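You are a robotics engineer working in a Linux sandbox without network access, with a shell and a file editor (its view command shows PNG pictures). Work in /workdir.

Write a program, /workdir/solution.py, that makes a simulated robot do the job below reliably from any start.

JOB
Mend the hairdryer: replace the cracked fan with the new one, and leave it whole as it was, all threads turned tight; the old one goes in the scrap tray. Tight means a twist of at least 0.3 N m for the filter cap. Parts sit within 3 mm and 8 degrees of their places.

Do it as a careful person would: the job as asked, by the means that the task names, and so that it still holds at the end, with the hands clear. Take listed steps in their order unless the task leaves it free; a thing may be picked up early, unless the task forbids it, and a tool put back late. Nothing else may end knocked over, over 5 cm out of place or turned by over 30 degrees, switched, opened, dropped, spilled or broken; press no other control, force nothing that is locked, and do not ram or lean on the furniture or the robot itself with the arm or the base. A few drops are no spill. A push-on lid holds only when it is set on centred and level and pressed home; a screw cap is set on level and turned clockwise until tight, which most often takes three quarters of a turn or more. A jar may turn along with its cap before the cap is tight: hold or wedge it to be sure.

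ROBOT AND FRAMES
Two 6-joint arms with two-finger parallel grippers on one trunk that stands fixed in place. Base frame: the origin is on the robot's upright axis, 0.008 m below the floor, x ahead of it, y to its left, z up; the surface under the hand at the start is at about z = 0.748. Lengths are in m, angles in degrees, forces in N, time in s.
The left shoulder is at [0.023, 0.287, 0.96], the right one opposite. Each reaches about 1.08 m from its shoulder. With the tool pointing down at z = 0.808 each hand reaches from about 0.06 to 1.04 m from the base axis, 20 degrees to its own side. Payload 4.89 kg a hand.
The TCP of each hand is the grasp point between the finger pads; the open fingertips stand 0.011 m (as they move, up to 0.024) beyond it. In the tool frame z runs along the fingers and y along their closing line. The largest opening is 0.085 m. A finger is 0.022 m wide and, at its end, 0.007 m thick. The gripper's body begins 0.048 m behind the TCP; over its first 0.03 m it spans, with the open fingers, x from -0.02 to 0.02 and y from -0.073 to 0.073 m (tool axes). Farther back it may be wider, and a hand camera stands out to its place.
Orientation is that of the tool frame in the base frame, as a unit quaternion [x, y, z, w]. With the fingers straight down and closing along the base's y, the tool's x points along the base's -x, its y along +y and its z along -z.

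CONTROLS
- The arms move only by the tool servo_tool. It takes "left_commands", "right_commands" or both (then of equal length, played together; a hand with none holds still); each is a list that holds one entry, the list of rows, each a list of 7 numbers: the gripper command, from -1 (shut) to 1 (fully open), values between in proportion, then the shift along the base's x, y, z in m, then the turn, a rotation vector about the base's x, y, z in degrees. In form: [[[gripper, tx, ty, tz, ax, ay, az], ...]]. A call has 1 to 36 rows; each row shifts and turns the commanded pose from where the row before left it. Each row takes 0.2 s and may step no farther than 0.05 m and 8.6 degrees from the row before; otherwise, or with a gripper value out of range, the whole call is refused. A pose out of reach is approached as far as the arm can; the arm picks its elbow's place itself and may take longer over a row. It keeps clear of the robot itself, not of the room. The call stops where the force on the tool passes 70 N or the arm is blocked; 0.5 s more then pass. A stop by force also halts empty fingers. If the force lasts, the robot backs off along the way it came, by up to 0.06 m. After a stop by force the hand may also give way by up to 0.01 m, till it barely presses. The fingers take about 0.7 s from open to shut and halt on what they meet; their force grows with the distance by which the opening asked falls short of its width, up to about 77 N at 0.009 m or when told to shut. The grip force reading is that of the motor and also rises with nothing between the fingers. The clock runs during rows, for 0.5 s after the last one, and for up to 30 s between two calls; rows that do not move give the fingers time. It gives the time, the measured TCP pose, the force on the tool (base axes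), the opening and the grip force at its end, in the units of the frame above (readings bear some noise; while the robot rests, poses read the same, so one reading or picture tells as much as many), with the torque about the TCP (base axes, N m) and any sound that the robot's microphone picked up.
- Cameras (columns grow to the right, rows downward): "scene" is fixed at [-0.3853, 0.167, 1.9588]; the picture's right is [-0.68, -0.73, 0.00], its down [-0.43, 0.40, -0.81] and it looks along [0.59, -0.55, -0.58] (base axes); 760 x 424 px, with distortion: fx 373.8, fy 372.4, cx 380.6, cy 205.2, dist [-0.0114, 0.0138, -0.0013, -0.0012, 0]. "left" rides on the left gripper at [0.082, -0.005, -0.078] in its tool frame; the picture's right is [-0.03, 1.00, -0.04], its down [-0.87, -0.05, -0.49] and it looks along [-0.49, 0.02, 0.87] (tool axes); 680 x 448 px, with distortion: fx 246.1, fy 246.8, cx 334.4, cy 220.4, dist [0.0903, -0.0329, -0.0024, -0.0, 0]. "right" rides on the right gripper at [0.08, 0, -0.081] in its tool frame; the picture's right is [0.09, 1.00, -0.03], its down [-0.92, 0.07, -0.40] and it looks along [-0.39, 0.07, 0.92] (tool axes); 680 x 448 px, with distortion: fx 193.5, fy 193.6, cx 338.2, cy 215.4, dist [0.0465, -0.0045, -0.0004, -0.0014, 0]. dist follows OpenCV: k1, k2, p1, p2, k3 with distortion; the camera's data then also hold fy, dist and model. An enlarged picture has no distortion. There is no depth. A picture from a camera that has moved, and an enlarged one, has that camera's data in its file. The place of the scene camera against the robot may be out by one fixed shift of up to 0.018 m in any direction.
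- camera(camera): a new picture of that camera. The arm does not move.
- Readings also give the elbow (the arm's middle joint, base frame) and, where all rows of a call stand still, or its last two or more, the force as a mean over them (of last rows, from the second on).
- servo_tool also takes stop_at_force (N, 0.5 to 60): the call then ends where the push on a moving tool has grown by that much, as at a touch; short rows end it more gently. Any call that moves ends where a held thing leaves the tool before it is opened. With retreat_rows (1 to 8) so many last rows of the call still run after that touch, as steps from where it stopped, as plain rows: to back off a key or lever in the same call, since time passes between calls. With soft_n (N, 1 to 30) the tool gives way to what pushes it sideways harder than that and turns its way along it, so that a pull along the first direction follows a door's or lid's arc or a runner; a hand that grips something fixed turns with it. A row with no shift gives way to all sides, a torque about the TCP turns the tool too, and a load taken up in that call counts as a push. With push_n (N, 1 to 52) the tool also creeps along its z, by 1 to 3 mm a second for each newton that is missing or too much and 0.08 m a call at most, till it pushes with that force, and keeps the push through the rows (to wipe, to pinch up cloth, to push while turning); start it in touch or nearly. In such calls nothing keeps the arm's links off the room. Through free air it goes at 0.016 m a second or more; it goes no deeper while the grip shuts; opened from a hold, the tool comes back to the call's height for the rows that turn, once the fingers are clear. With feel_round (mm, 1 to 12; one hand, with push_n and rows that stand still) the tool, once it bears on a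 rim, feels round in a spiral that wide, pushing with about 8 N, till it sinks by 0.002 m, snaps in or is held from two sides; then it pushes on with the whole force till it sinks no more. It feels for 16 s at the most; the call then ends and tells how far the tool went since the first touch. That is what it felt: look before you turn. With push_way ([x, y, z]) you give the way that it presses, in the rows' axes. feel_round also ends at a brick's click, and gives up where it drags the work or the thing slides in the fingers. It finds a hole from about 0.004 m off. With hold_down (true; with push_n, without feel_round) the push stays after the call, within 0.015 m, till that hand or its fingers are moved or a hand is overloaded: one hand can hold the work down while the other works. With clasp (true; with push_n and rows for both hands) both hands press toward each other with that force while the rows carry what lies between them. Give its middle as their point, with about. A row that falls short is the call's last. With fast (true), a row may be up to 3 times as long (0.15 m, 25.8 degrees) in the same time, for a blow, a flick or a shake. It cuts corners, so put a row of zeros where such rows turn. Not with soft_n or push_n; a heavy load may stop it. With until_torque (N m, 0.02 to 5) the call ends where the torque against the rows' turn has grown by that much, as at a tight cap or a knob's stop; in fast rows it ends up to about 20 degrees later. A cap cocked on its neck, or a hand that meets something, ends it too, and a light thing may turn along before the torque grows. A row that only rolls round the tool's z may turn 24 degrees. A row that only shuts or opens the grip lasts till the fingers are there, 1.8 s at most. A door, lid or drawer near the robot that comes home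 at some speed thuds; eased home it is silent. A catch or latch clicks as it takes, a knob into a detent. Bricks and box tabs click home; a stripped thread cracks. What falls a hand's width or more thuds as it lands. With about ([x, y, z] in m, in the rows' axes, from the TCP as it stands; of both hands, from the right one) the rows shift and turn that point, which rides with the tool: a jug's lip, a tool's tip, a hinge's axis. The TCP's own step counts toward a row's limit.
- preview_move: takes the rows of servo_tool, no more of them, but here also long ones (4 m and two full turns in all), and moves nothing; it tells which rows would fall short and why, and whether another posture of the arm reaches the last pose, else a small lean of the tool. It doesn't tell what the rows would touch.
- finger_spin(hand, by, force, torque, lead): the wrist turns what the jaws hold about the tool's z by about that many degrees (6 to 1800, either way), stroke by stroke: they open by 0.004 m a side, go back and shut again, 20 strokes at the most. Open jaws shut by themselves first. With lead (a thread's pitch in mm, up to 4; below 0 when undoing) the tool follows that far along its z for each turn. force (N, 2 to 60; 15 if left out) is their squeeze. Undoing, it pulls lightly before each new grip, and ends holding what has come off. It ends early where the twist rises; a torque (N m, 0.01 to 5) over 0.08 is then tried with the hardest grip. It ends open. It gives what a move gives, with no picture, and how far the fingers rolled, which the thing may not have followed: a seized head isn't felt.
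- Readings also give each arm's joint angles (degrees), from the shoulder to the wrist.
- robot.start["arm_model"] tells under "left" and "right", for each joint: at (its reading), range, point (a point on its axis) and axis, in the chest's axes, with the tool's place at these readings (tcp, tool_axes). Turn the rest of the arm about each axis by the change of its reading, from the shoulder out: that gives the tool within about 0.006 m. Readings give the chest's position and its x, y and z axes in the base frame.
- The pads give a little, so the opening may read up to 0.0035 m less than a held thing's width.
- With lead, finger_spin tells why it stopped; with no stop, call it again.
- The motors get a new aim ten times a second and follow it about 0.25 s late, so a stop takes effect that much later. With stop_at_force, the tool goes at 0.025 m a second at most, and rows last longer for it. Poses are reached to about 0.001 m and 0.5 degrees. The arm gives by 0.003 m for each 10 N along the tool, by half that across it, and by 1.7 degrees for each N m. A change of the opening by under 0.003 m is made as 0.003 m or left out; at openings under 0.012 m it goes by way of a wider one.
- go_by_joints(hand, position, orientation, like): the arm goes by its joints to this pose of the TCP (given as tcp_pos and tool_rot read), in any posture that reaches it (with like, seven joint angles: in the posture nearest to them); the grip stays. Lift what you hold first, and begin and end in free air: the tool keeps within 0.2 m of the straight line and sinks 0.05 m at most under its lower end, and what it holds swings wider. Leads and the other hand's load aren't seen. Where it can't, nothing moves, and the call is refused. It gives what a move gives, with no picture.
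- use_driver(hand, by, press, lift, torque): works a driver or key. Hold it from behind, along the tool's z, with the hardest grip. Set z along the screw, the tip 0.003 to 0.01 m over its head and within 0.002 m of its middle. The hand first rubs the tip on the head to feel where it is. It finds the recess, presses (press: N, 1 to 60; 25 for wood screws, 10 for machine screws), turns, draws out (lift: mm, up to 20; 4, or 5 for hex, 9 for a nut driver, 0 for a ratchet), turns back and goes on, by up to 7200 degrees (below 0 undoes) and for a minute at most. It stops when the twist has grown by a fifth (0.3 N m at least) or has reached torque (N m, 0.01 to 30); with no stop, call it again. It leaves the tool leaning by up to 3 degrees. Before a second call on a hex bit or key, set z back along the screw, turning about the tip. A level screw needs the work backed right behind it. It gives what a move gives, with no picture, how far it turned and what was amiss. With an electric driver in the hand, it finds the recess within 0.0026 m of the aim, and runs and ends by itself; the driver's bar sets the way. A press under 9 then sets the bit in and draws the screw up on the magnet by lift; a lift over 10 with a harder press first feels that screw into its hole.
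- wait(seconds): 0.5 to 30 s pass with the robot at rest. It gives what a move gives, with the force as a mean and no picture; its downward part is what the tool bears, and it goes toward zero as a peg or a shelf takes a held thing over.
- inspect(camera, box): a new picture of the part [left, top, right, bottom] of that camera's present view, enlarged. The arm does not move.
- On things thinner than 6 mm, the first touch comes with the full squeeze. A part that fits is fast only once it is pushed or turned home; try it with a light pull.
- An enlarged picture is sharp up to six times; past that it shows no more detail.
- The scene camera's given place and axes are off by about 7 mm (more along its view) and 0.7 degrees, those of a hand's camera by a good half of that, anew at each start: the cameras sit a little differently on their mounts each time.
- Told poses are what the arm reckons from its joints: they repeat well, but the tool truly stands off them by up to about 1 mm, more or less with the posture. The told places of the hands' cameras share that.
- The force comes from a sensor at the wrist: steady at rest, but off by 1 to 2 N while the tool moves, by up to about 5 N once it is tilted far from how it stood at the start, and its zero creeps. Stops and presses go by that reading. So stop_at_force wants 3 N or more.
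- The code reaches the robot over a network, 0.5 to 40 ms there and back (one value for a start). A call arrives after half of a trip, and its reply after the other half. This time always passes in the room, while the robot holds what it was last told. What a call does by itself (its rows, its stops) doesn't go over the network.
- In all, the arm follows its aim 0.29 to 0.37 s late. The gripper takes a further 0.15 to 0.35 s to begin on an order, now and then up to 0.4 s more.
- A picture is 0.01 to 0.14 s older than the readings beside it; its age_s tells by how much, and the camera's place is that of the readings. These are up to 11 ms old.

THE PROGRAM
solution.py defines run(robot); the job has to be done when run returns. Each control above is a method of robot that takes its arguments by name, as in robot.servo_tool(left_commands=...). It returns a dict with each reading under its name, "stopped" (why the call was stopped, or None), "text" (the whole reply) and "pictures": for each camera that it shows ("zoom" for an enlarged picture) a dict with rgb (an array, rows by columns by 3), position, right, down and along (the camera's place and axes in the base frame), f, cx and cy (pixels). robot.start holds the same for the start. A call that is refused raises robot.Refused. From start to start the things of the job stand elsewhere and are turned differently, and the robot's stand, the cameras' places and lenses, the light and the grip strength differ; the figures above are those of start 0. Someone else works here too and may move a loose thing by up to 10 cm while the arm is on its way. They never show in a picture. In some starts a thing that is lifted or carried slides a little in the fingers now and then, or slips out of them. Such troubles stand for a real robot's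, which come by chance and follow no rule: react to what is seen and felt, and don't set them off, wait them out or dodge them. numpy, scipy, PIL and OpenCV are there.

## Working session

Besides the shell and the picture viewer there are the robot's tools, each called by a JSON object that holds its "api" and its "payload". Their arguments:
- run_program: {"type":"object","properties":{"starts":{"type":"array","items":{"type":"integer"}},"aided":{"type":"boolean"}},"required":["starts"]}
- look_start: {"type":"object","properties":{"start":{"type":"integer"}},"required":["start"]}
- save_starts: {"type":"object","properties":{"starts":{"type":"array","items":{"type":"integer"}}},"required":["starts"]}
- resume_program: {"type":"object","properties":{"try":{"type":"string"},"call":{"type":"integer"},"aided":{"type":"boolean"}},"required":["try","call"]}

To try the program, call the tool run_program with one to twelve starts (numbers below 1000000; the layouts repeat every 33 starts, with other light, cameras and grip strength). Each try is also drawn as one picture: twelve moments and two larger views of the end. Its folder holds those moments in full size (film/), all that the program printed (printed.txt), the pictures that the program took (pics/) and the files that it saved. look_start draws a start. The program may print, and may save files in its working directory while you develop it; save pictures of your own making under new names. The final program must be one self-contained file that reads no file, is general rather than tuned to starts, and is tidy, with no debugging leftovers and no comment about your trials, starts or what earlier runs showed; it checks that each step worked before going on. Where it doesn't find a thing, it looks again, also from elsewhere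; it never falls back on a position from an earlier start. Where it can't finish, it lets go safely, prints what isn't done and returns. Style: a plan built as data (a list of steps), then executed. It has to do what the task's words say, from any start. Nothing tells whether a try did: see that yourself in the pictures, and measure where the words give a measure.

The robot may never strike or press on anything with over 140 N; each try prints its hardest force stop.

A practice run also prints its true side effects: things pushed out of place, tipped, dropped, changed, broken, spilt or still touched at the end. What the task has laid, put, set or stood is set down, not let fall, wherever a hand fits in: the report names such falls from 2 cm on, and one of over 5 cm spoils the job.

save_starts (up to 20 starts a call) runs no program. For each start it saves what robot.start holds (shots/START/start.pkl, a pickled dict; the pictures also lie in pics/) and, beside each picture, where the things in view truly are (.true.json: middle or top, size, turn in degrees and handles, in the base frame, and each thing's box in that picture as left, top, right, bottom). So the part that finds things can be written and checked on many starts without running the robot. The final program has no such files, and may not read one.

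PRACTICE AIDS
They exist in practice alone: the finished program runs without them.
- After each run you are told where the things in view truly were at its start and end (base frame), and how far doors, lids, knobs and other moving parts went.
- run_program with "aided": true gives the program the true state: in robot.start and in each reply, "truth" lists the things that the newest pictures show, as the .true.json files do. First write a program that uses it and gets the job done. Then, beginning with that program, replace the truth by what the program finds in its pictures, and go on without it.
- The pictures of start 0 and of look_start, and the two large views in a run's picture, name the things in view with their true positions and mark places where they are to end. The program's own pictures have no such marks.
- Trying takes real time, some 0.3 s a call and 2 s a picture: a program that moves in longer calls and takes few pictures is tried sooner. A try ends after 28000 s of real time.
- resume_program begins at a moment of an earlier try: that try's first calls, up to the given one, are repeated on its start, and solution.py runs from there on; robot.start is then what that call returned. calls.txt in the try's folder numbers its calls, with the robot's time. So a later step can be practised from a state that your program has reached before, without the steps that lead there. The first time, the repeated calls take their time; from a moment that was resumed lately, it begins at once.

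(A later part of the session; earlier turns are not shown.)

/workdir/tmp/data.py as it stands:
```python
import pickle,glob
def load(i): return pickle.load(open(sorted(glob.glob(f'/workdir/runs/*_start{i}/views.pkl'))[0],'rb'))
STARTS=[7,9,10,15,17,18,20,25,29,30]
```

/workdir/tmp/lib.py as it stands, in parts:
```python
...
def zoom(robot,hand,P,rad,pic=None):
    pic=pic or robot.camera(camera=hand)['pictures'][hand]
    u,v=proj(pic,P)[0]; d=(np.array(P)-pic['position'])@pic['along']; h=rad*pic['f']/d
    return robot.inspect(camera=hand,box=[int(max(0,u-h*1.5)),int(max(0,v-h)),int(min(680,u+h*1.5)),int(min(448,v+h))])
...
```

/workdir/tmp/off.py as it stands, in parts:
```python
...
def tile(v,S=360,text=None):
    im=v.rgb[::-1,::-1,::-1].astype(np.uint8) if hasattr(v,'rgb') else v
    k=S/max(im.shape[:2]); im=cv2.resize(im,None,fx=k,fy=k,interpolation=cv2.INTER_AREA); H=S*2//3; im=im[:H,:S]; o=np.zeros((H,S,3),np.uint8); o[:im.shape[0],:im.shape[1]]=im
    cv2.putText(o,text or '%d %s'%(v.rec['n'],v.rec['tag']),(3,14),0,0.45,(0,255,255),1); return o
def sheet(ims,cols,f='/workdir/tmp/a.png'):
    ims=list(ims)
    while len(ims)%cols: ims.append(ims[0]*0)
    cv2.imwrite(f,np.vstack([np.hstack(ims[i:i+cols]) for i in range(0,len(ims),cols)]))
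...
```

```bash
        """Get the part over one of the goals; by way of the table where that takes another grip or the other hand."""
        for _ in range(6):
            arm = self.take(part, goals, liking)
            pose = self.carry(arm, goals, liking)
            if pose:
                return pose
            self.park(arm)
        raise Failed(f"no hand can bring the {part.name} to its place")

    def lower(self, pose):
        """Lower the held part till it bears on something; how far above the pose the hand then is."""
        arm = pose.arm
        arm.settle(at_height(pose.position, arm.position[2]), pose.yaw, pose.pitch)
        if not arm.touch_down(arm.position[2] - pose.position[2] + 0.012):
            raise Failed(f"the {arm.holds.part.name} met nothing to stand on")
        return arm.position[2] - pose.position[2]

    def open_jaws(self, arm):
        hold, arm.holds = arm.holds, None
        arm.grip(hold.width + JAW_PLAY)

    def release(self, arm):
        part = arm.holds.part
        self.open_jaws(arm)
        arm.shift(self.clear_height(part) * UP, step=0.01)

    def set_down(self, pose):
        """Set the held part down on the table or in the tray, and see it there."""
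        bench, arm, hold = self.bench, pose.arm, pose.arm.holds
        if abs(self.lower(pose)) > 0.012:
            bench.bare &= apart(bench.grid.points(0.0), pose.aim) > 0.04
            raise Failed(f"something is in the way where the {hold.part.name} was to stand")
        foot, axis = arm.point(hold.foot), arm.axes @ hold.axis
        self.release(arm)
        if tilt_of(axis) > 45.0:
            self.examine(hold.part, foot + hold.height / 2 * axis)
            return
        seen = self.locate(arm, hold.part, pose.aim, 0.025)
        if seen is None:
            self.search(hold.part, pose.aim)
        else:
            bench.note(hold.part, seen)

    def park(self, arm):
        part = arm.holds.part
        self.set_down(best_of([self.carry(arm, *self.planner.parking_places(part))], f"set the {part.name} down"))

    def let_go(self):
        """After a setback: set down what the hands hold, take them clear, and trust no fallen part's place."""
        if self.bench is None:
            return
        for arm in sorted(self.arms, key=lambda arm: arm.holds is not None):
            with suppress(*self.troubles):
                if arm.holds and arm.holds.part in self.bench.feet:
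                    self.open_jaws(arm)
                if arm.position[2] < SURVEY_HEIGHT - 0.08:
                    arm.shift(0.05 * UP, step=0.01)
            for _ in range(3):
                with suppress(*self.troubles):
                    if arm.holds:
                        self.park(arm)
            with suppress(*self.troubles):
                if arm.holds and arm.touch_down(arm.position[2] - self.bench.table_z):
                    self.release(arm)
        for part in list(self.bench.fallen):
            self.bench.forget(part)
        with suppress(*self.troubles):
            self.stand_clear()

    # ---- steps

    def cap_stroke(self):
        """The poses at both ends of a turning stroke on the cap, the lower yaw first, and the angle between them."""
        foot, point = self.bench.seat(CAP) + CAP.proud / 2 * UP, self.grasp_point(CAP, 0.0)
        low, high = max((self.planner.stroke(arm, foot, point, self.width(CAP) + JAW_PLAY) for arm in self.arms),
                        key=lambda ends: ends[0].score)
        if np.isinf(low.score):
            raise Failed("no hand has room to turn the filter cap")
        return low, high, high.yaw - low.yaw

    def unscrew(self):
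        """Turn the cap anticlockwise, stroke by stroke, till it comes away."""
        if not self.bench.on_dryer(CAP):
            return
        start, _, angle = self.cap_stroke()
        arm = start.arm
        self.go_over(start, CAP)
        for turned in np.arange(0.0, MOST_CAP_TURN, angle):
            self.close_on(start, CAP, self.bench.seat(CAP) + min(turned / 360 * THREAD_PITCH, CAP.proud) * UP)
            if arm.play([[0, 0, THREAD_PITCH * TURN_STEP / 360, 0, 0, TURN_STEP]] * round(angle / TURN_STEP))["stopped"]:
                raise Failed("the filter cap does not turn")
            if not self.is_fast(arm):
                self.bench.forget(CAP)
                return
            self.open_jaws(arm)
        raise Failed("the filter cap does not come off")

    def put_aside(self, part):
        """Get the part to stand upright on the table."""
        bench = self.bench
        for _ in range(6):
            if part in bench.feet and part not in bench.fallen and bench.plate.outside(bench.feet[part]) > part.radius:
                return
            self.park(self.take(part, *self.planner.parking_places(part)))
        raise Failed(f"the {part.name} does not stand upright")

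    def pull_fan(self):
        """Pull the cracked fan off its shaft while the other hand presses the dryer into its stand."""
        bench, planner = self.bench, self.planner
        if not bench.on_dryer(OLD_FAN):
            return
        self.sight_axis(OLD_FAN)
        seat, spot = bench.seat(OLD_FAN), bench.dryer_block(0.093, HANDLE_DEPTH).top
        pairs = []
        for (puller, helper), pitch in itertools.product((self.arms, self.arms[::-1]), (0, 10, 20, 30)):
            at_tray = self.grasp(puller, pitch, OLD_FAN, *bench.tray_places())
            for helper_pitch, turned in itertools.product((20, 30, 40, 50), (-40, 0, 40)):
                press = planner.pose(helper, helper_pitch, spot, SHUT_CORNER, 0.0, turned=turned, touching=True)
                if press:
                    balls = helper.posture(press.position, press.yaw, press.pitch, 0.0)[1][0]
                    pull = together(self.grasp(puller, pitch, OLD_FAN, seat, other_balls=balls), press)
                    if pull:
                        pairs.append((pull.score + (0.2 * at_tray.score if at_tray else -0.002), pull, press))
        if not pairs:
            raise Failed("the two hands have no room at the hairdryer")
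        _, pull, press = max(pairs, key=lambda pair: pair[0])
        press.arm.grip(0.0)
        pull.arm.grip(self.width(OLD_FAN) + JAW_PLAY)
        self.go(press, above=0.015)
        if not press.arm.touch_down(0.025) or abs(press.arm.point(SHUT_CORNER)[2] - spot[2]) > 0.008:
            raise Failed("the fingertips did not find the hairdryer's handle")
        press.arm.stay(10, push_n=28, push_way=[0, 0, -1], hold_down=True)
        planner.travel(pull, above=0.03)
        self.close_on(pull, OLD_FAN, seat)
        stuck = pull.arm.shift(0.02 * UP, step=0.001, stop_at_force=50)["stopped"]
        pull.arm.stay(3)
        if stuck or pull.arm.force[2] - pull.arm.free_force[2] < -3.0:
            pull.arm.settle(pull.position, pull.yaw, pull.pitch)
            raise Failed("the cracked fan does not come off")
        bench.forget(OLD_FAN)
        press.arm.shift(0.022 * UP, step=0.01)

    def scrap(self):
        """Lay the cracked fan in the tray."""
        bench = self.bench
        self.sight_tray(self.take(OLD_FAN, *bench.tray_places()))
        pose = self.bring(OLD_FAN, *bench.tray_places())
        self.set_down(pose)
        self.sight_tray(pose.arm)
        if OLD_FAN not in bench.feet or bench.tray.outside(bench.middle(OLD_FAN)) > -0.012:
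            raise Failed("the cracked fan is not in the scrap tray")

    def fit(self, part, onto):
        """Put a part on the dryer; while it comes to rest too high, lift it and try a little to the side."""
        bench = self.bench
        self.sight_axis(onto)
        seat = bench.seat(part) + part.proud * UP
        pose = self.bring(part, seat)
        arm = pose.arm
        for offset in sorted(Grid(np.zeros(2), 0.0024, 0.0012).points(0.0).reshape(-1, 3), key=np.linalg.norm):
            if self.lower(replace(pose, position=pose.position + offset)) < 0.0021:
                self.release(arm)
                bench.note(part, seat)
                return
            arm.shift(0.004 * UP, step=0.002)
            if self.see_in_hand(arm):
                pose = replace(pose, position=seat - tool_axes(pose.yaw, pose.pitch) @ arm.holds.foot)
        raise Failed(f"the {part.name} does not go into its seat")

    def check_height(self, part):
        """Feel that the part is all the way down."""
        top = self.bench.seat(part) + self.bench.scale * part.height * UP
        if abs(self.feel_height(top) - top[2]) > 0.0015:
            raise Failed(f"the {part.name} is not at the height that it had")

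    def press_fan(self):
        """Press the new fan's hub with shut fingertips till it snaps on, and try it with a light pull."""
        self.sight_axis(NEW_FAN)
        seat = self.bench.seat(NEW_FAN)
        hub = seat + self.bench.scale * NEW_FAN.height * UP
        arm = self.touch(hub)
        if abs(arm.point(SHUT_TIP)[2] - hub[2]) > 0.004:
            raise Failed("the new fan's hub is not where it should be")
        for _ in range(20):
            heard = arm.play([[0, 0, -0.0012, 0, 0, 0]] + [np.zeros(6)] * 3).get("heard")
            if "snap" in str(heard) or arm.force[2] - arm.free_force[2] > 57.0:
                break
        arm.shift(0.035 * UP, step=0.01)
        pose = best_of([self.grasp(arm, 0, NEW_FAN, seat)], "try the new fan")
        self.go_over(pose, NEW_FAN)
        self.close_on(pose, NEW_FAN, seat)
        if not self.is_fast(arm):
            raise Failed("the new fan is still loose")
        self.release(arm)

    def tighten(self):
        """Run the cap down its thread, then turn it on in small steps till the wrist feels the full twist."""
        self.sight_axis(CAP)
        _, start, angle = self.cap_stroke()
        arm, seat = start.arm, self.bench.seat(CAP)
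        self.go_over(start, CAP)
        for _ in np.arange(0.0, MOST_CAP_TURN, angle):
            self.close_on(start, CAP, seat)
            stroke = [[0, 0, 0, 0, 0, -TURN_STEP / 3]] * round(3 * angle / TURN_STEP)
            if arm.play(stroke, push_n=4, until_torque=0.15)["stopped"]:
                self.open_jaws(arm)
                self.close_on(start, CAP, seat)
                for _ in range(90):
                    arm.play([[0, 0, 0, 0, 0, -0.5]] + [np.zeros(6)] * 2)
                    if arm.twist > CAP_TWIST:
                        print(f"the filter cap took a twist of {arm.twist:.2f} N m")
                        self.release(arm)
                        return
            self.open_jaws(arm)
        raise Failed("the filter cap does not get tight")

    def stand_clear(self):
        for arm in sorted(self.arms, key=lambda arm: -arm.position[2]):
            self.retire(arm)


@dataclass(frozen=True)
class Step:
    what: str
    action: object
    parts: tuple = ()
    remedy: tuple = ()      # steps to go through anew when trying again does not help


UNSCREW = Step("unscrew the filter cap", Job.unscrew)
CAP_ASIDE = Step("put the filter cap aside", Job.put_aside, (CAP,))
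GUARD_ASIDE = Step("put the fan guard aside, with the lint filter on it", Job.put_aside, (GUARD,))
FAN_ASIDE = Step("put the new fan aside", Job.put_aside, (NEW_FAN,))
FAN_ON = Step("put the new fan on the shaft", Job.fit, (NEW_FAN, MOTOR))
GUARD_ON = Step("put the fan guard and the lint filter back", Job.fit, (GUARD, NEW_FAN))
CAP_ON = Step("set the filter cap on its thread", Job.fit, (CAP, GUARD))

PLAN = [
    Step("look the bench over", Job.survey),
    Step("measure the hairdryer", Job.measure),
    Step("find the new fan", Job.search, (NEW_FAN,)),
    UNSCREW,
    CAP_ASIDE,
    GUARD_ASIDE,
    Step("pull the cracked fan off", Job.pull_fan),
    Step("lay the cracked fan in the scrap tray", Job.scrap),
    FAN_ON,
    Step("press the new fan home", Job.press_fan, remedy=(FAN_ASIDE, FAN_ON)),
    GUARD_ON,
    Step("feel that guard and filter are seated", Job.check_height, (GUARD,), remedy=(GUARD_ASIDE, GUARD_ON)),
    CAP_ON,
    Step("screw the filter cap tight", Job.tighten, remedy=(UNSCREW, CAP_ASIDE, CAP_ON)),
    Step("feel that the filter cap is home", Job.check_height, (CAP,)),
    Step("take the hands clear", Job.stand_clear),
]


def run(robot):
    job, to_do, setbacks = Job(robot), list(PLAN), Counter()
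    while to_do and max(setbacks.values(), default=0) < TRIES:
        step = to_do[0]
        print(step.what)
        try:
            step.action(job, *step.parts)
            to_do.pop(0)
        except job.troubles as trouble:
            print(f"trouble: {trouble}")
            job.let_go()
            setbacks[step] += 1
            if setbacks[step] % 2 == 0:
                to_do[:0] = step.remedy
    for step in to_do:
        print(f"not done: {step.what}")
    if not to_do:
        print("the hairdryer is mended")
E
cat > dbg.py <<'E'


# ---- development only
import pickle, time as _t, traceback, builtins, io
np.set_printoptions(precision=1, suppress=True, linewidth=200)
_LOG = []; _TH = {}; _N = [0]; _JOB = []
class _Robot:
    def __init__(s, r): s._r = r; s.start = r.start; s.Refused = r.Refused; s._note(r.start)
    def _note(s, rep):
        t = rep.get('truth')
        for x in (t or []):
            o = _TH.get(x['name']); held = [a.holds.part.name for a in (_JOB[0].arms if _JOB else []) if a.holds]
            if any('guard' in h for h in held): held += ['lint filter', 'fan guard']
            if o and 'centre' in x and 'centre' in o and any(k in x['name'] for k in ('fan','filter','tray','hairdryer')) and x['name'] not in held and np.linalg.norm(np.subtract(x['centre'], o['centre'])) > 0.008:
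                print('      #%d MOVED' % _N[0], x['name'], o['centre'], '->', x['centre'], 'tilt', x['tilt'])
            if 'centre' in x: _TH[x['name']] = x
        s.last_truth = t
    def __getattr__(s, n):
        f = getattr(s._r, n)
        def g(**k):
            rep = f(**k); _N[0] += 1; s._note(rep)
            ex = {a: b for a, b in rep.items() if not a.startswith(('left', 'right', 'chest', 'text', 'pictures', 'truth', 'time', 'stopped'))}
            st = rep.get('stopped')
            if n == 'servo_tool' and ex or (st and 'force on the tool changed' not in st):
                h = 'left' if 'left_commands' in k else 'right'
                print('      #%d' % _N[0], {a: b for a, b in k.items() if 'commands' not in a}, st and st[:70], ex, rep.get(h + '_contact_force'), rep.get(h + '_torque'))
            return rep
        return g
def _tname(part): return {'bare fan guard': 'fan guard'}.get(part.name, part.name)
def _true(part):
    x = _TH.get(_tname(part))
    return (at_height(x['centre'], x['foot_top_z'][0]), x['tilt']) if x else (np.full(3, np.nan), None)
def _wrap(cls, name, after):
    f = getattr(cls, name)
    def g(self, *a, **k):
        r = f(self, *a, **k); after(self, r, *a, **k); return r
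    setattr(cls, name, g)
def _look(arm, v, at=None, radius=None):
    _LOG.append(dict(n=_N[0], pic=dict(v.picture), hand=arm.name, p=arm.position, axes=arm.axes, w=arm.opening, at=at, radius=radius, truth=arm.robot.last_truth,
                     shift=arm.camera_shift, turn=arm.camera_turn, holds=arm.holds and arm.holds.part.name,
                     feet=_JOB and {p.name: f for p, f in _JOB[0].bench.feet.items()},
                     tag=[f.name for f in traceback.extract_stack()[:-2] if f.name not in ('overview', 'g') and f.name[0] != '<'][-1]))
_wrap(Arm, 'look', _look)
def _loc(job, r, arm, part, near, within, *a, **k):
    if 'part' not in _LOG[-1]: _LOG[-1].update(part=part.name, near=near, within=within)
    print('    #%d locate' % _N[0], arm.name, part.name, within, None if r is None else 'vs guess %s vs truth %s' % ((r - near) * 1e3, (r - _true(part)[0]) * 1e3))
_wrap(Job, 'locate', _loc)
_sih = Job.see_in_hand
def _see(job, arm):
    h = arm.holds; f0 = h.foot.copy(); p0 = h.pitch; n = len(_LOG); r = _sih(job, arm)
    if len(_LOG) > n: _LOG[-1].update(part=h.part.name, near=arm.point(f0))
    print('    #%d in hand' % _N[0], h.part.name, 'SLID %s %.0f' % ((h.foot - f0) * 1e3, h.pitch - p0) if r else '', 'vs truth', (arm.point(h.foot) - _true(h.part)[0]) * 1e3, _true(h.part)[1])
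    return r
Job.see_in_hand = _see
_wrap(Planner, 'travel', lambda p, r, pose, above=0: pose.aim is not None and print('    #%d travel' % _N[0], pose.arm.name, (pose.aim - p.bench.top) * 1e3, 'yaw %.0f pitch %.0f score %.1f' % (pose.yaw, pose.pitch, pose.score * 1e3)))
_wrap(Job, 'lower', lambda j, r, pose: print('    #%d lower %.1f' % (_N[0], r * 1e3), pose.arm.force))
_wrap(Job, 'feel_height', lambda j, r, aims, *a: print('    #%d felt %.1f' % (_N[0], (r - np.atleast_2d(aims)[0, 2]) * 1e3)))
_wrap(Job, 'is_fast', lambda j, r, arm: print('    #%d fast' % _N[0], r))
_wrap(Job, 'close_on', lambda j, r, pose, part, *a: print('    #%d close' % _N[0], part.name, 'w %.1f of %.1f' % (pose.arm.opening * 1e3, j.width(part) * 1e3), pose.arm.read('grasp_force'), pose.arm.force - pose.arm.free_force))
def _mb(j, r, top, tz):
    _JOB[:] = [j]
    t = _TH.get('filter cap')
    print('    bench', top * 1e3, 'table %.1f scale %.3f heading %.1f' % (tz * 1e3, j.bench.scale, j.bench.heading), t and (t['centre'], t['foot_top_z']), _TH.get('new fan', {}).get('foot_top_z'))
_wrap(Job, 'map_bench', _mb)
_run = run
_OUT = io.StringIO()
def print(*a): builtins.print(*a, *(['#%d' % _N[0]] if str(a[0]).startswith('trouble') else []), file=_OUT)
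def _save():
    open('log.txt', 'w').write(_OUT.getvalue())
    for v in _LOG: v['pic']['rgb'] = cv2.imencode('.png', np.asarray(v['pic']['rgb']))[1]
    b = _JOB and _JOB[0].bench
    pickle.dump(dict(views=_LOG, bench=b and dict(top=b.top, table_z=b.table_z, scale=b.scale, heading=b.heading)), open('log.pkl', 'wb'))
def run(robot):
    t0 = _t.process_time()
    try:
        _run(_Robot(robot))
    except Exception:
        print(traceback.format_exc()[-900:])
    finally:
        print('calls', _N[0], 'cpu %.0f' % (_t.process_time() - t0))
        _save()
E
python - <<'E'
from ed import *
redef('res.py','experiment','''
def experiment(f):
    def run(robot):
        try: f(robot)
        except Exception: print(traceback.format_exc()[-900:])
        _save()
    return run
''')
e='../src/e_job.py'
sub(e,'''    @property
    def near_arm(self):
        """The arm that feels all heights, so that they compare well: the one on the dryer's side."""
        return min(self.arms, key=lambda arm: apart(arm.shoulder, self.first_top))

''','')
sub(e,'''        self.views, self.bench, self.planner = [], None, None
''','''        self.views, self.bench, self.planner = [], None, None
        self.near_arm = None    # the one on the dryer's side; it feels all heights, so that they compare well
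''')
sub(e,'''        self.map_bench(top, top[2] - USUAL''','''        self.near_arm = min(self.arms, key=lambda arm: apart(arm.shoulder, top))
        self.map_bench(top, top[2] - USUAL''')
sub(e,'''        self.sight_axis(CAP)
        _, start''','''        _, start''')
sub('res.py',"    for a in job.arms: a.asked","    job.near_arm = min(job.arms, key=lambda arm: apart(arm.shoulder, job.bench.top))\n    for a in job.arms: a.asked")
E
cat > sm.sh <<'E'
#!/bin/sh
# summary of a run's logs
for d in /workdir/runs/$1_start*; do echo "== $(basename $d) $(tail -2 $d/log.txt | tr '\n' ' ') lower: $(grep ' lower ' $d/log.txt | awk '{printf "%s ",$3}') felt: $(grep ' felt ' $d/log.txt | awk '{printf "%s ",$3}') $(grep -o 'twist of [0-9.]*' $d/log.txt)" | cut -c1-260; grep -E "MOVED|SLID|trouble|Error|leant|thud|crack'" $d/log.txt | cut -c1-150 | head -${2:-6}; done
E
chmod +x sm.sh; cd ..; ./build.sh
```

```text
1614 solution.py
```

{"api": "run_program", "payload": {"starts": [11,25], "aided": true}}

```text
start 11: the program crashed; ended at 1427 s after 964 calls; force stops 0; side effects: none; picture: runs/026_start11/film.png
truly, at the start (base frame, m): new fan middle [0.723, -0.141, 0.741], turned 63.0 degrees; filter cap middle [0.812, -0.007, 0.883], turned -95.0 degrees; scrap tray inside top [0.858, 0.186, 0.735], turned -103.0 degrees; blue hair spike middle [0.698, -0.28, 0.779], turned -94.0 degrees; display head middle [0.731, -0.473, 0.845], turned -66.0 degrees; green hair spike middle [0.744, -0.248, 0.774], turned -68.0 degrees
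truly, at the end (base frame, m): fan guard middle [0.812, -0.007, 0.884], turned -106.0 degrees; lint filter middle [0.813, -0.007, 0.9], turned -93.0 degrees; new fan middle [0.812, -0.007, 0.88], turned 45.0 degrees; filter cap middle [0.812, -0.007, 0.883], turned -30.0 degrees; cracked fan middle [0.86, 0.188, 0.745], turned -152.0 degrees; scrap tray inside top [0.858, 0.186, 0.735], turned -103.0 degrees; display head middle [0.731, -0.473, 0.845], turned -66.0 degrees
Traceback (most recent call last):
  File "solution.py", line 1614, in run
    _save()
    ~~~~~^^
  File "solution.py", line 1605, in _save
    pickle.dump(dict(views=_LOG, bench=b and dict(top=b.top, table_z=b.table_z, scale=b.scale, heading=b.heading)), open('log.pkl', 'wb'))
    ~~~~~~~~~~~^^^^^^^^^^^^^^^^^^^^^^^^^^^^^^^^^^^^^^^^^^^^^^^^^^^^^^^^^^^^^^^^^^^^^^^^^^^^^^^^^^^^^^^^^^^^^^^^^^^^^^^^^^^^^^^^^^^^^^^^^^^
_pickle.PicklingError: Can't pickle <class '<run_path>.Job'>: import of module '<run_path>' failed

start 25: the program crashed; ended at 626 s after 458 calls; force stops 0; side effects: none; picture: runs/026_start25/film.png
truly, at the start (base frame, m): new fan middle [0.962, -0.044, 0.758], turned -123.0 degrees; filter cap middle [0.818, 0.075, 0.907], turned -86.0 degrees; scrap tray inside top [0.823, 0.232, 0.752], turned -83.0 degrees; silver shampoo bottle middle [0.767, -0.071, 0.843], turned 95.0 degrees; cordless hairdryer middle [0.879, 0.079, 0.832], turned -86.0 degrees; scrap tray middle [0.823, 0.232, 0.762], turned -83.0 degrees
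truly, at the end (base frame, m): fan guard middle [0.693, 0.175, 0.766], turned -98.0 degrees; lint filter middle [0.693, 0.175, 0.784], turned -98.0 degrees; new fan middle [0.962, -0.044, 0.758], turned -123.0 degrees; filter cap middle [0.694, 0.071, 0.777], turned 29.0 degrees; cracked fan middle [0.824, 0.232, 0.762], turned -115.0 degrees; scrap tray inside top [0.823, 0.232, 0.752], turned -83.0 degrees
Traceback (most recent call last):
  File "solution.py", line 1614, in run
    _save()
    ~~~~~^^
  File "solution.py", line 1605, in _save
    pickle.dump(dict(views=_LOG, bench=b and dict(top=b.top, table_z=b.table_z, scale=b.scale, heading=b.heading)), open('log.pkl', 'wb'))
    ~~~~~~~~~~~^^^^^^^^^^^^^^^^^^^^^^^^^^^^^^^^^^^^^^^^^^^^^^^^^^^^^^^^^^^^^^^^^^^^^^^^^^^^^^^^^^^^^^^^^^^^^^^^^^^^^^^^^^^^^^^^^^^^^^^^^^^
_pickle.PicklingError: Can't pickle <class '<run_path>.Job'>: import of module '<run_path>' failed
```

```bash
cd /workdir; tmp/sm.sh 026
```

```text
== 026_start11 the hairdryer is mended calls 964 cpu 38  lower: 0.4 -0.2 -2.1 -0.1 8.5 7.8 8.6 9.1 9.1 8.0 8.9 9.0 9.1 8.9 8.7 9.1 9.1 7.9 8.9 9.0 9.0 8.8 9.0 8.9 9.0 9.1 9.0 9.0 8.9 -1.2 7.9 -1.1 -0.4 -0.7  felt: 7.4 10.6 0.2 0.1  twist of 0.91
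    #225 in hand fan guard SLID [1.1 0.  0.2] 0 vs truth [-0.7 -0.1  0.7] 0
trouble: no hand has room to look #274
    #286 in hand cracked fan SLID [-5.9  0.   8.4] 0 vs truth [ 7.4  3.6 -4.7] 0
    #295 in hand cracked fan SLID [ 3.8  0.  -4.7] 2 vs truth [ 3.2  0.  -2. ] 0
trouble: the new fan does not go into its seat #555
    #564 in hand new fan SLID [-0.6  0.   1.1] 0 vs truth [-0.8  0.2 -0.9] 0
== 026_start25 not done: take the hands clear calls 458 cpu 22  lower: 0.2 0.2 -0.5  felt: 2.9 -3.2  
    #358 in hand cracked fan SLID [-0.4  0.   0.7] 0 vs truth [-0.1 -0.6  0.4] 1
trouble: no hand has room to take the new fan #391
trouble: no hand has room to take the new fan #409
trouble: no hand has room to take the new fan #424
trouble: no hand has room to take the new fan #439
trouble: no hand has room to take the new fan #452
```

```bash
cd /workdir; sed -i 's/feet=_JOB and {/feet=bool(_JOB) and {/' tmp/dbg.py; sed -n '/pull the cracked/,/put the fan guard and/p' runs/026_start11/log.txt | awk '!/in hand new fan  vs/ || ++n<8' | awk '!/ lower / || ++m<5' | cut -c1-170; grep bench runs/026_start11/log.txt; ls runs/026_start11/pics | head -70 | tr '\n' ' '
```

```text
pull the cracked fan off
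    #241 travel right [  0.    0.  -39.1] yaw 57 pitch 0 score 23.6
    #242 locate right cracked fan 0.01 vs guess [ 0.4 -0.7  0. ] vs truth [-0.8 -0.2  1.3]
    #257 travel left [ 92.9  -8.1 -63.1] yaw -67 pitch 30 score 17.4
    #264 travel right [  0.    0.  -39.1] yaw 13 pitch 20 score 21.0
    #271 close cracked fan w 37.5 of 38.5 92.9 [ 0.3 -0.6  0.4]
      #272 {'stop_at_force': 50} None {'heard': 'pop'} [-1.3, 0.2, -0.5] [-0.02, -0.18, -0.04]
lay the cracked fan in the scrap tray
trouble: no hand has room to look #274
    #285 travel right [-110.4  190.7 -178.4] yaw 27 pitch 20 score 19.5
    #286 in hand cracked fan SLID [-5.9  0.   8.4] 0 vs truth [ 7.4  3.6 -4.7] 0
    #294 travel right [-110.4  190.7 -178.4] yaw -9 pitch 20 score 19.4
    #295 in hand cracked fan SLID [ 3.8  0.  -4.7] 2 vs truth [ 3.2  0.  -2. ] 0
    #301 travel right [-110.4  190.7 -178.4] yaw -13 pitch 22 score 19.7
    #302 in hand cracked fan  vs truth [ 3.8 -0.2 -1.4] 2
    #306 lower -2.1 [-1.8  0.3  0.9]
    #309 locate right cracked fan 0.025 None
    #316 travel left [-110.4  190.7 -178.4] yaw -20 pitch 0 score 24.2
    #319 locate left cracked fan 0.015 vs guess [0.3 0.1 0. ] vs truth [1.  0.9 0. ]
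    #319 locate left cracked fan 0.12 vs guess [-2.7  1.4  0. ] vs truth [1.  0.9 0. ]
lay the cracked fan in the scrap tray
    #328 travel left [-113.2  192.  -178.4] yaw -32 pitch 0 score 23.1
    #329 locate left cracked fan 0.025 vs guess [-1.7 -0.   0. ] vs truth [-0.7  0.9  0. ]
    #338 close cracked fan w 38.4 of 38.5 95.4 [-0.1  0.3  0.3]
    #344 travel left [  46.5  195.6 -150.4] yaw -56 pitch 0 score 23.4
    #350 travel left [  46.5  195.6 -174.4] yaw -64 pitch 0 score 19.2
    #351 in hand cracked fan  vs truth [-1.   1.1  0.7] 1
    #355 lower -0.1 [0.1 0.3 0.9]
    #358 locate left cracked fan 0.025 vs guess [1.1 0.2 0. ] vs truth [-0.2  0.6  1. ]
    #363 travel left [  46.5  195.6 -150.4] yaw -56 pitch 0 score 23.4
put the new fan on the shaft
    #375 travel right [  0.    0.  -38.6] yaw 53 pitch 0 score 23.5
    #377 locate right motor 0.01 vs guess [-0.1 -0.2  0. ] vs truth [nan nan nan]
    #390 travel left [ -88.6 -133.  -178.4] yaw -28 pitch 0 score 18.9
    #391 locate left new fan 0.025 vs guess [-1.9  0.4  0. ] vs truth [-1.4  1.   1. ]
    #400 close new fan w 38.4 of 38.5 55.8 [0.4 0.  0. ]
    #409 travel left [  0.    0.  -38.1] yaw -30 pitch 0 score 23.7
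    #410 in hand new fan  vs truth [-1.6  0.2  0.8] 0
    #414 lower 8.5 [-0.5  0.3  1. ]
    #416 in hand new fan  vs truth [-1.7 -0.1  1. ] 0
    #420 lower 7.8 [ 0.4 -0.1  0.9]
    #422 in hand new fan  vs truth [-0.9  0.3  0.2] 0
    #428 in hand new fan  vs truth [-0.9 -0.5  0.5] 1
    #434 in hand new fan  vs truth [-1.   0.3  0.1] 0
    #440 in hand new fan  vs truth [-0.8 -0.4  1. ] 0
    #444 in hand new fan  vs truth [-1.  -0.5  0.1] 1
trouble: the new fan does not go into its seat #555
    #563 travel left [-110.3  190.8 -178.4] yaw -36 pitch 0 score 23.9
    #564 in hand new fan SLID [-0.6  0.   1.1] 0 vs truth [-0.8  0.2 -0.9] 0
    #568 travel left [-110.3  190.8 -178.4] yaw -36 pitch 0 score 24.2
    #576 locate left new fan 0.025 vs guess [-0.6  1.2  0. ] vs truth [-0.8  0.6  0. ]
put the new fan on the shaft
    #585 travel right [  0.    0.  -38.6] yaw 53 pitch 0 score 23.5
    #586 locate right motor 0.01 vs guess [-0.1 -0.1  0. ] vs truth [nan nan nan]
    #598 travel left [-110.7  192.1 -178.4] yaw -32 pitch 0 score 28.7
    #599 locate left new fan 0.025 vs guess [-0.1  0.1  0. ] vs truth [-0.9  0.8  0. ]
    #608 close new fan w 38.4 of 38.5 55.1 [ 0.2 -0.1  0.1]
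    #617 travel left [  0.    0.  -38.1] yaw -42 pitch 0 score 23.9
      #625 {'stop_at_force': 4.0} stopped in row 13 (left hand): the force on the tool changed by as muc {'heard': 'snap'} [0.2, 0.6, 1.0] [-0.07, 0.0, 0.03]
press the new fan home
    #637 travel right [  0.    0.  -39.1] yaw 57 pitch 0 score 23.6
    #638 locate right new fan 0.01 vs guess [-0.1  0.3  0. ] vs truth [-0.2  0.8  1.3]
    #647 travel right [  0.   0. -20.] yaw 29 pitch 0 score 23.2
    #680 travel right [  0.    0.  -39.1] yaw 61 pitch 0 score 22.9
    #689 close new fan w 37.3 of 38.5 45.6 [ 0.1 -0.1  0.1]
    #692 fast True
put the fan guard and the lint filter back
look the bench over
    bench [814.   -3.9 903. ] table 721.4 scale 1.020 heading -4.5 ([0.812, -0.007, 0.883], [0.856, 0.91]) [0.731, 0.75]
    bench [811.7  -6.5 910.4] table 732.0 scale 1.002 heading -5.0 ([0.812, -0.007, 0.883], [0.856, 0.91]) [0.731, 0.75]
000_left.json 000_left.png 000_right.json 000_right.png 000_scene.json 000_scene.png 005_left.json 005_left.png 007_left.json 007_left.png 009_left.json 009_left.png 012_left.json 012_left.png 014_left.json 014_left.png 016_left.json 016_left.png 020_right.json 020_right.png 022_right.json 022_right.png 025_right.json 025_right.png 027_right.json 027_right.png 029_right.json 029_right.png 032_right.json 032_right.png 064_zoom.json 064_zoom.png 071_zoom.json 071_zoom.png 078_zoom.json 078_zoom.png 082_zoom.json 082_zoom.png 094_zoom.json 094_zoom.png 101_zoom.json 101_zoom.png 108_zoom.json 108_zoom.png 115_zoom.json 115_zoom.png 122_zoom.json 122_zoom.png 123_zoom.json 123_zoom.png 228_zoom.json 228_zoom.png 234_zoom.json 234_zoom.png 239_zoom.json 239_zoom.png 262_zoom.json 262_zoom.png 266_zoom.json 266_zoom.png 270_zoom.json 270_zoom.png 280_zoom.json 280_zoom.png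 327_zoom.json 327_zoom.png 337_zoom.json 337_zoom.png 344_zoom.json 344_zoom.png 
```

```bash
cd /workdir/tmp; python - <<'E'
from off import *
fs=sorted(glob.glob('/workdir/runs/026_start11/pics/*zoom.png'),key=lambda f:int(f.split('/')[-1].split('_')[0]))
fs=[f for f in fs if 279<int(f.split('/')[-1].split('_')[0])<490]
sheet([tile(cv2.imread(f)[::-1,::-1],400,f[-12:]) for f in fs[:16]],4)
E
```

```text
(no output)
```

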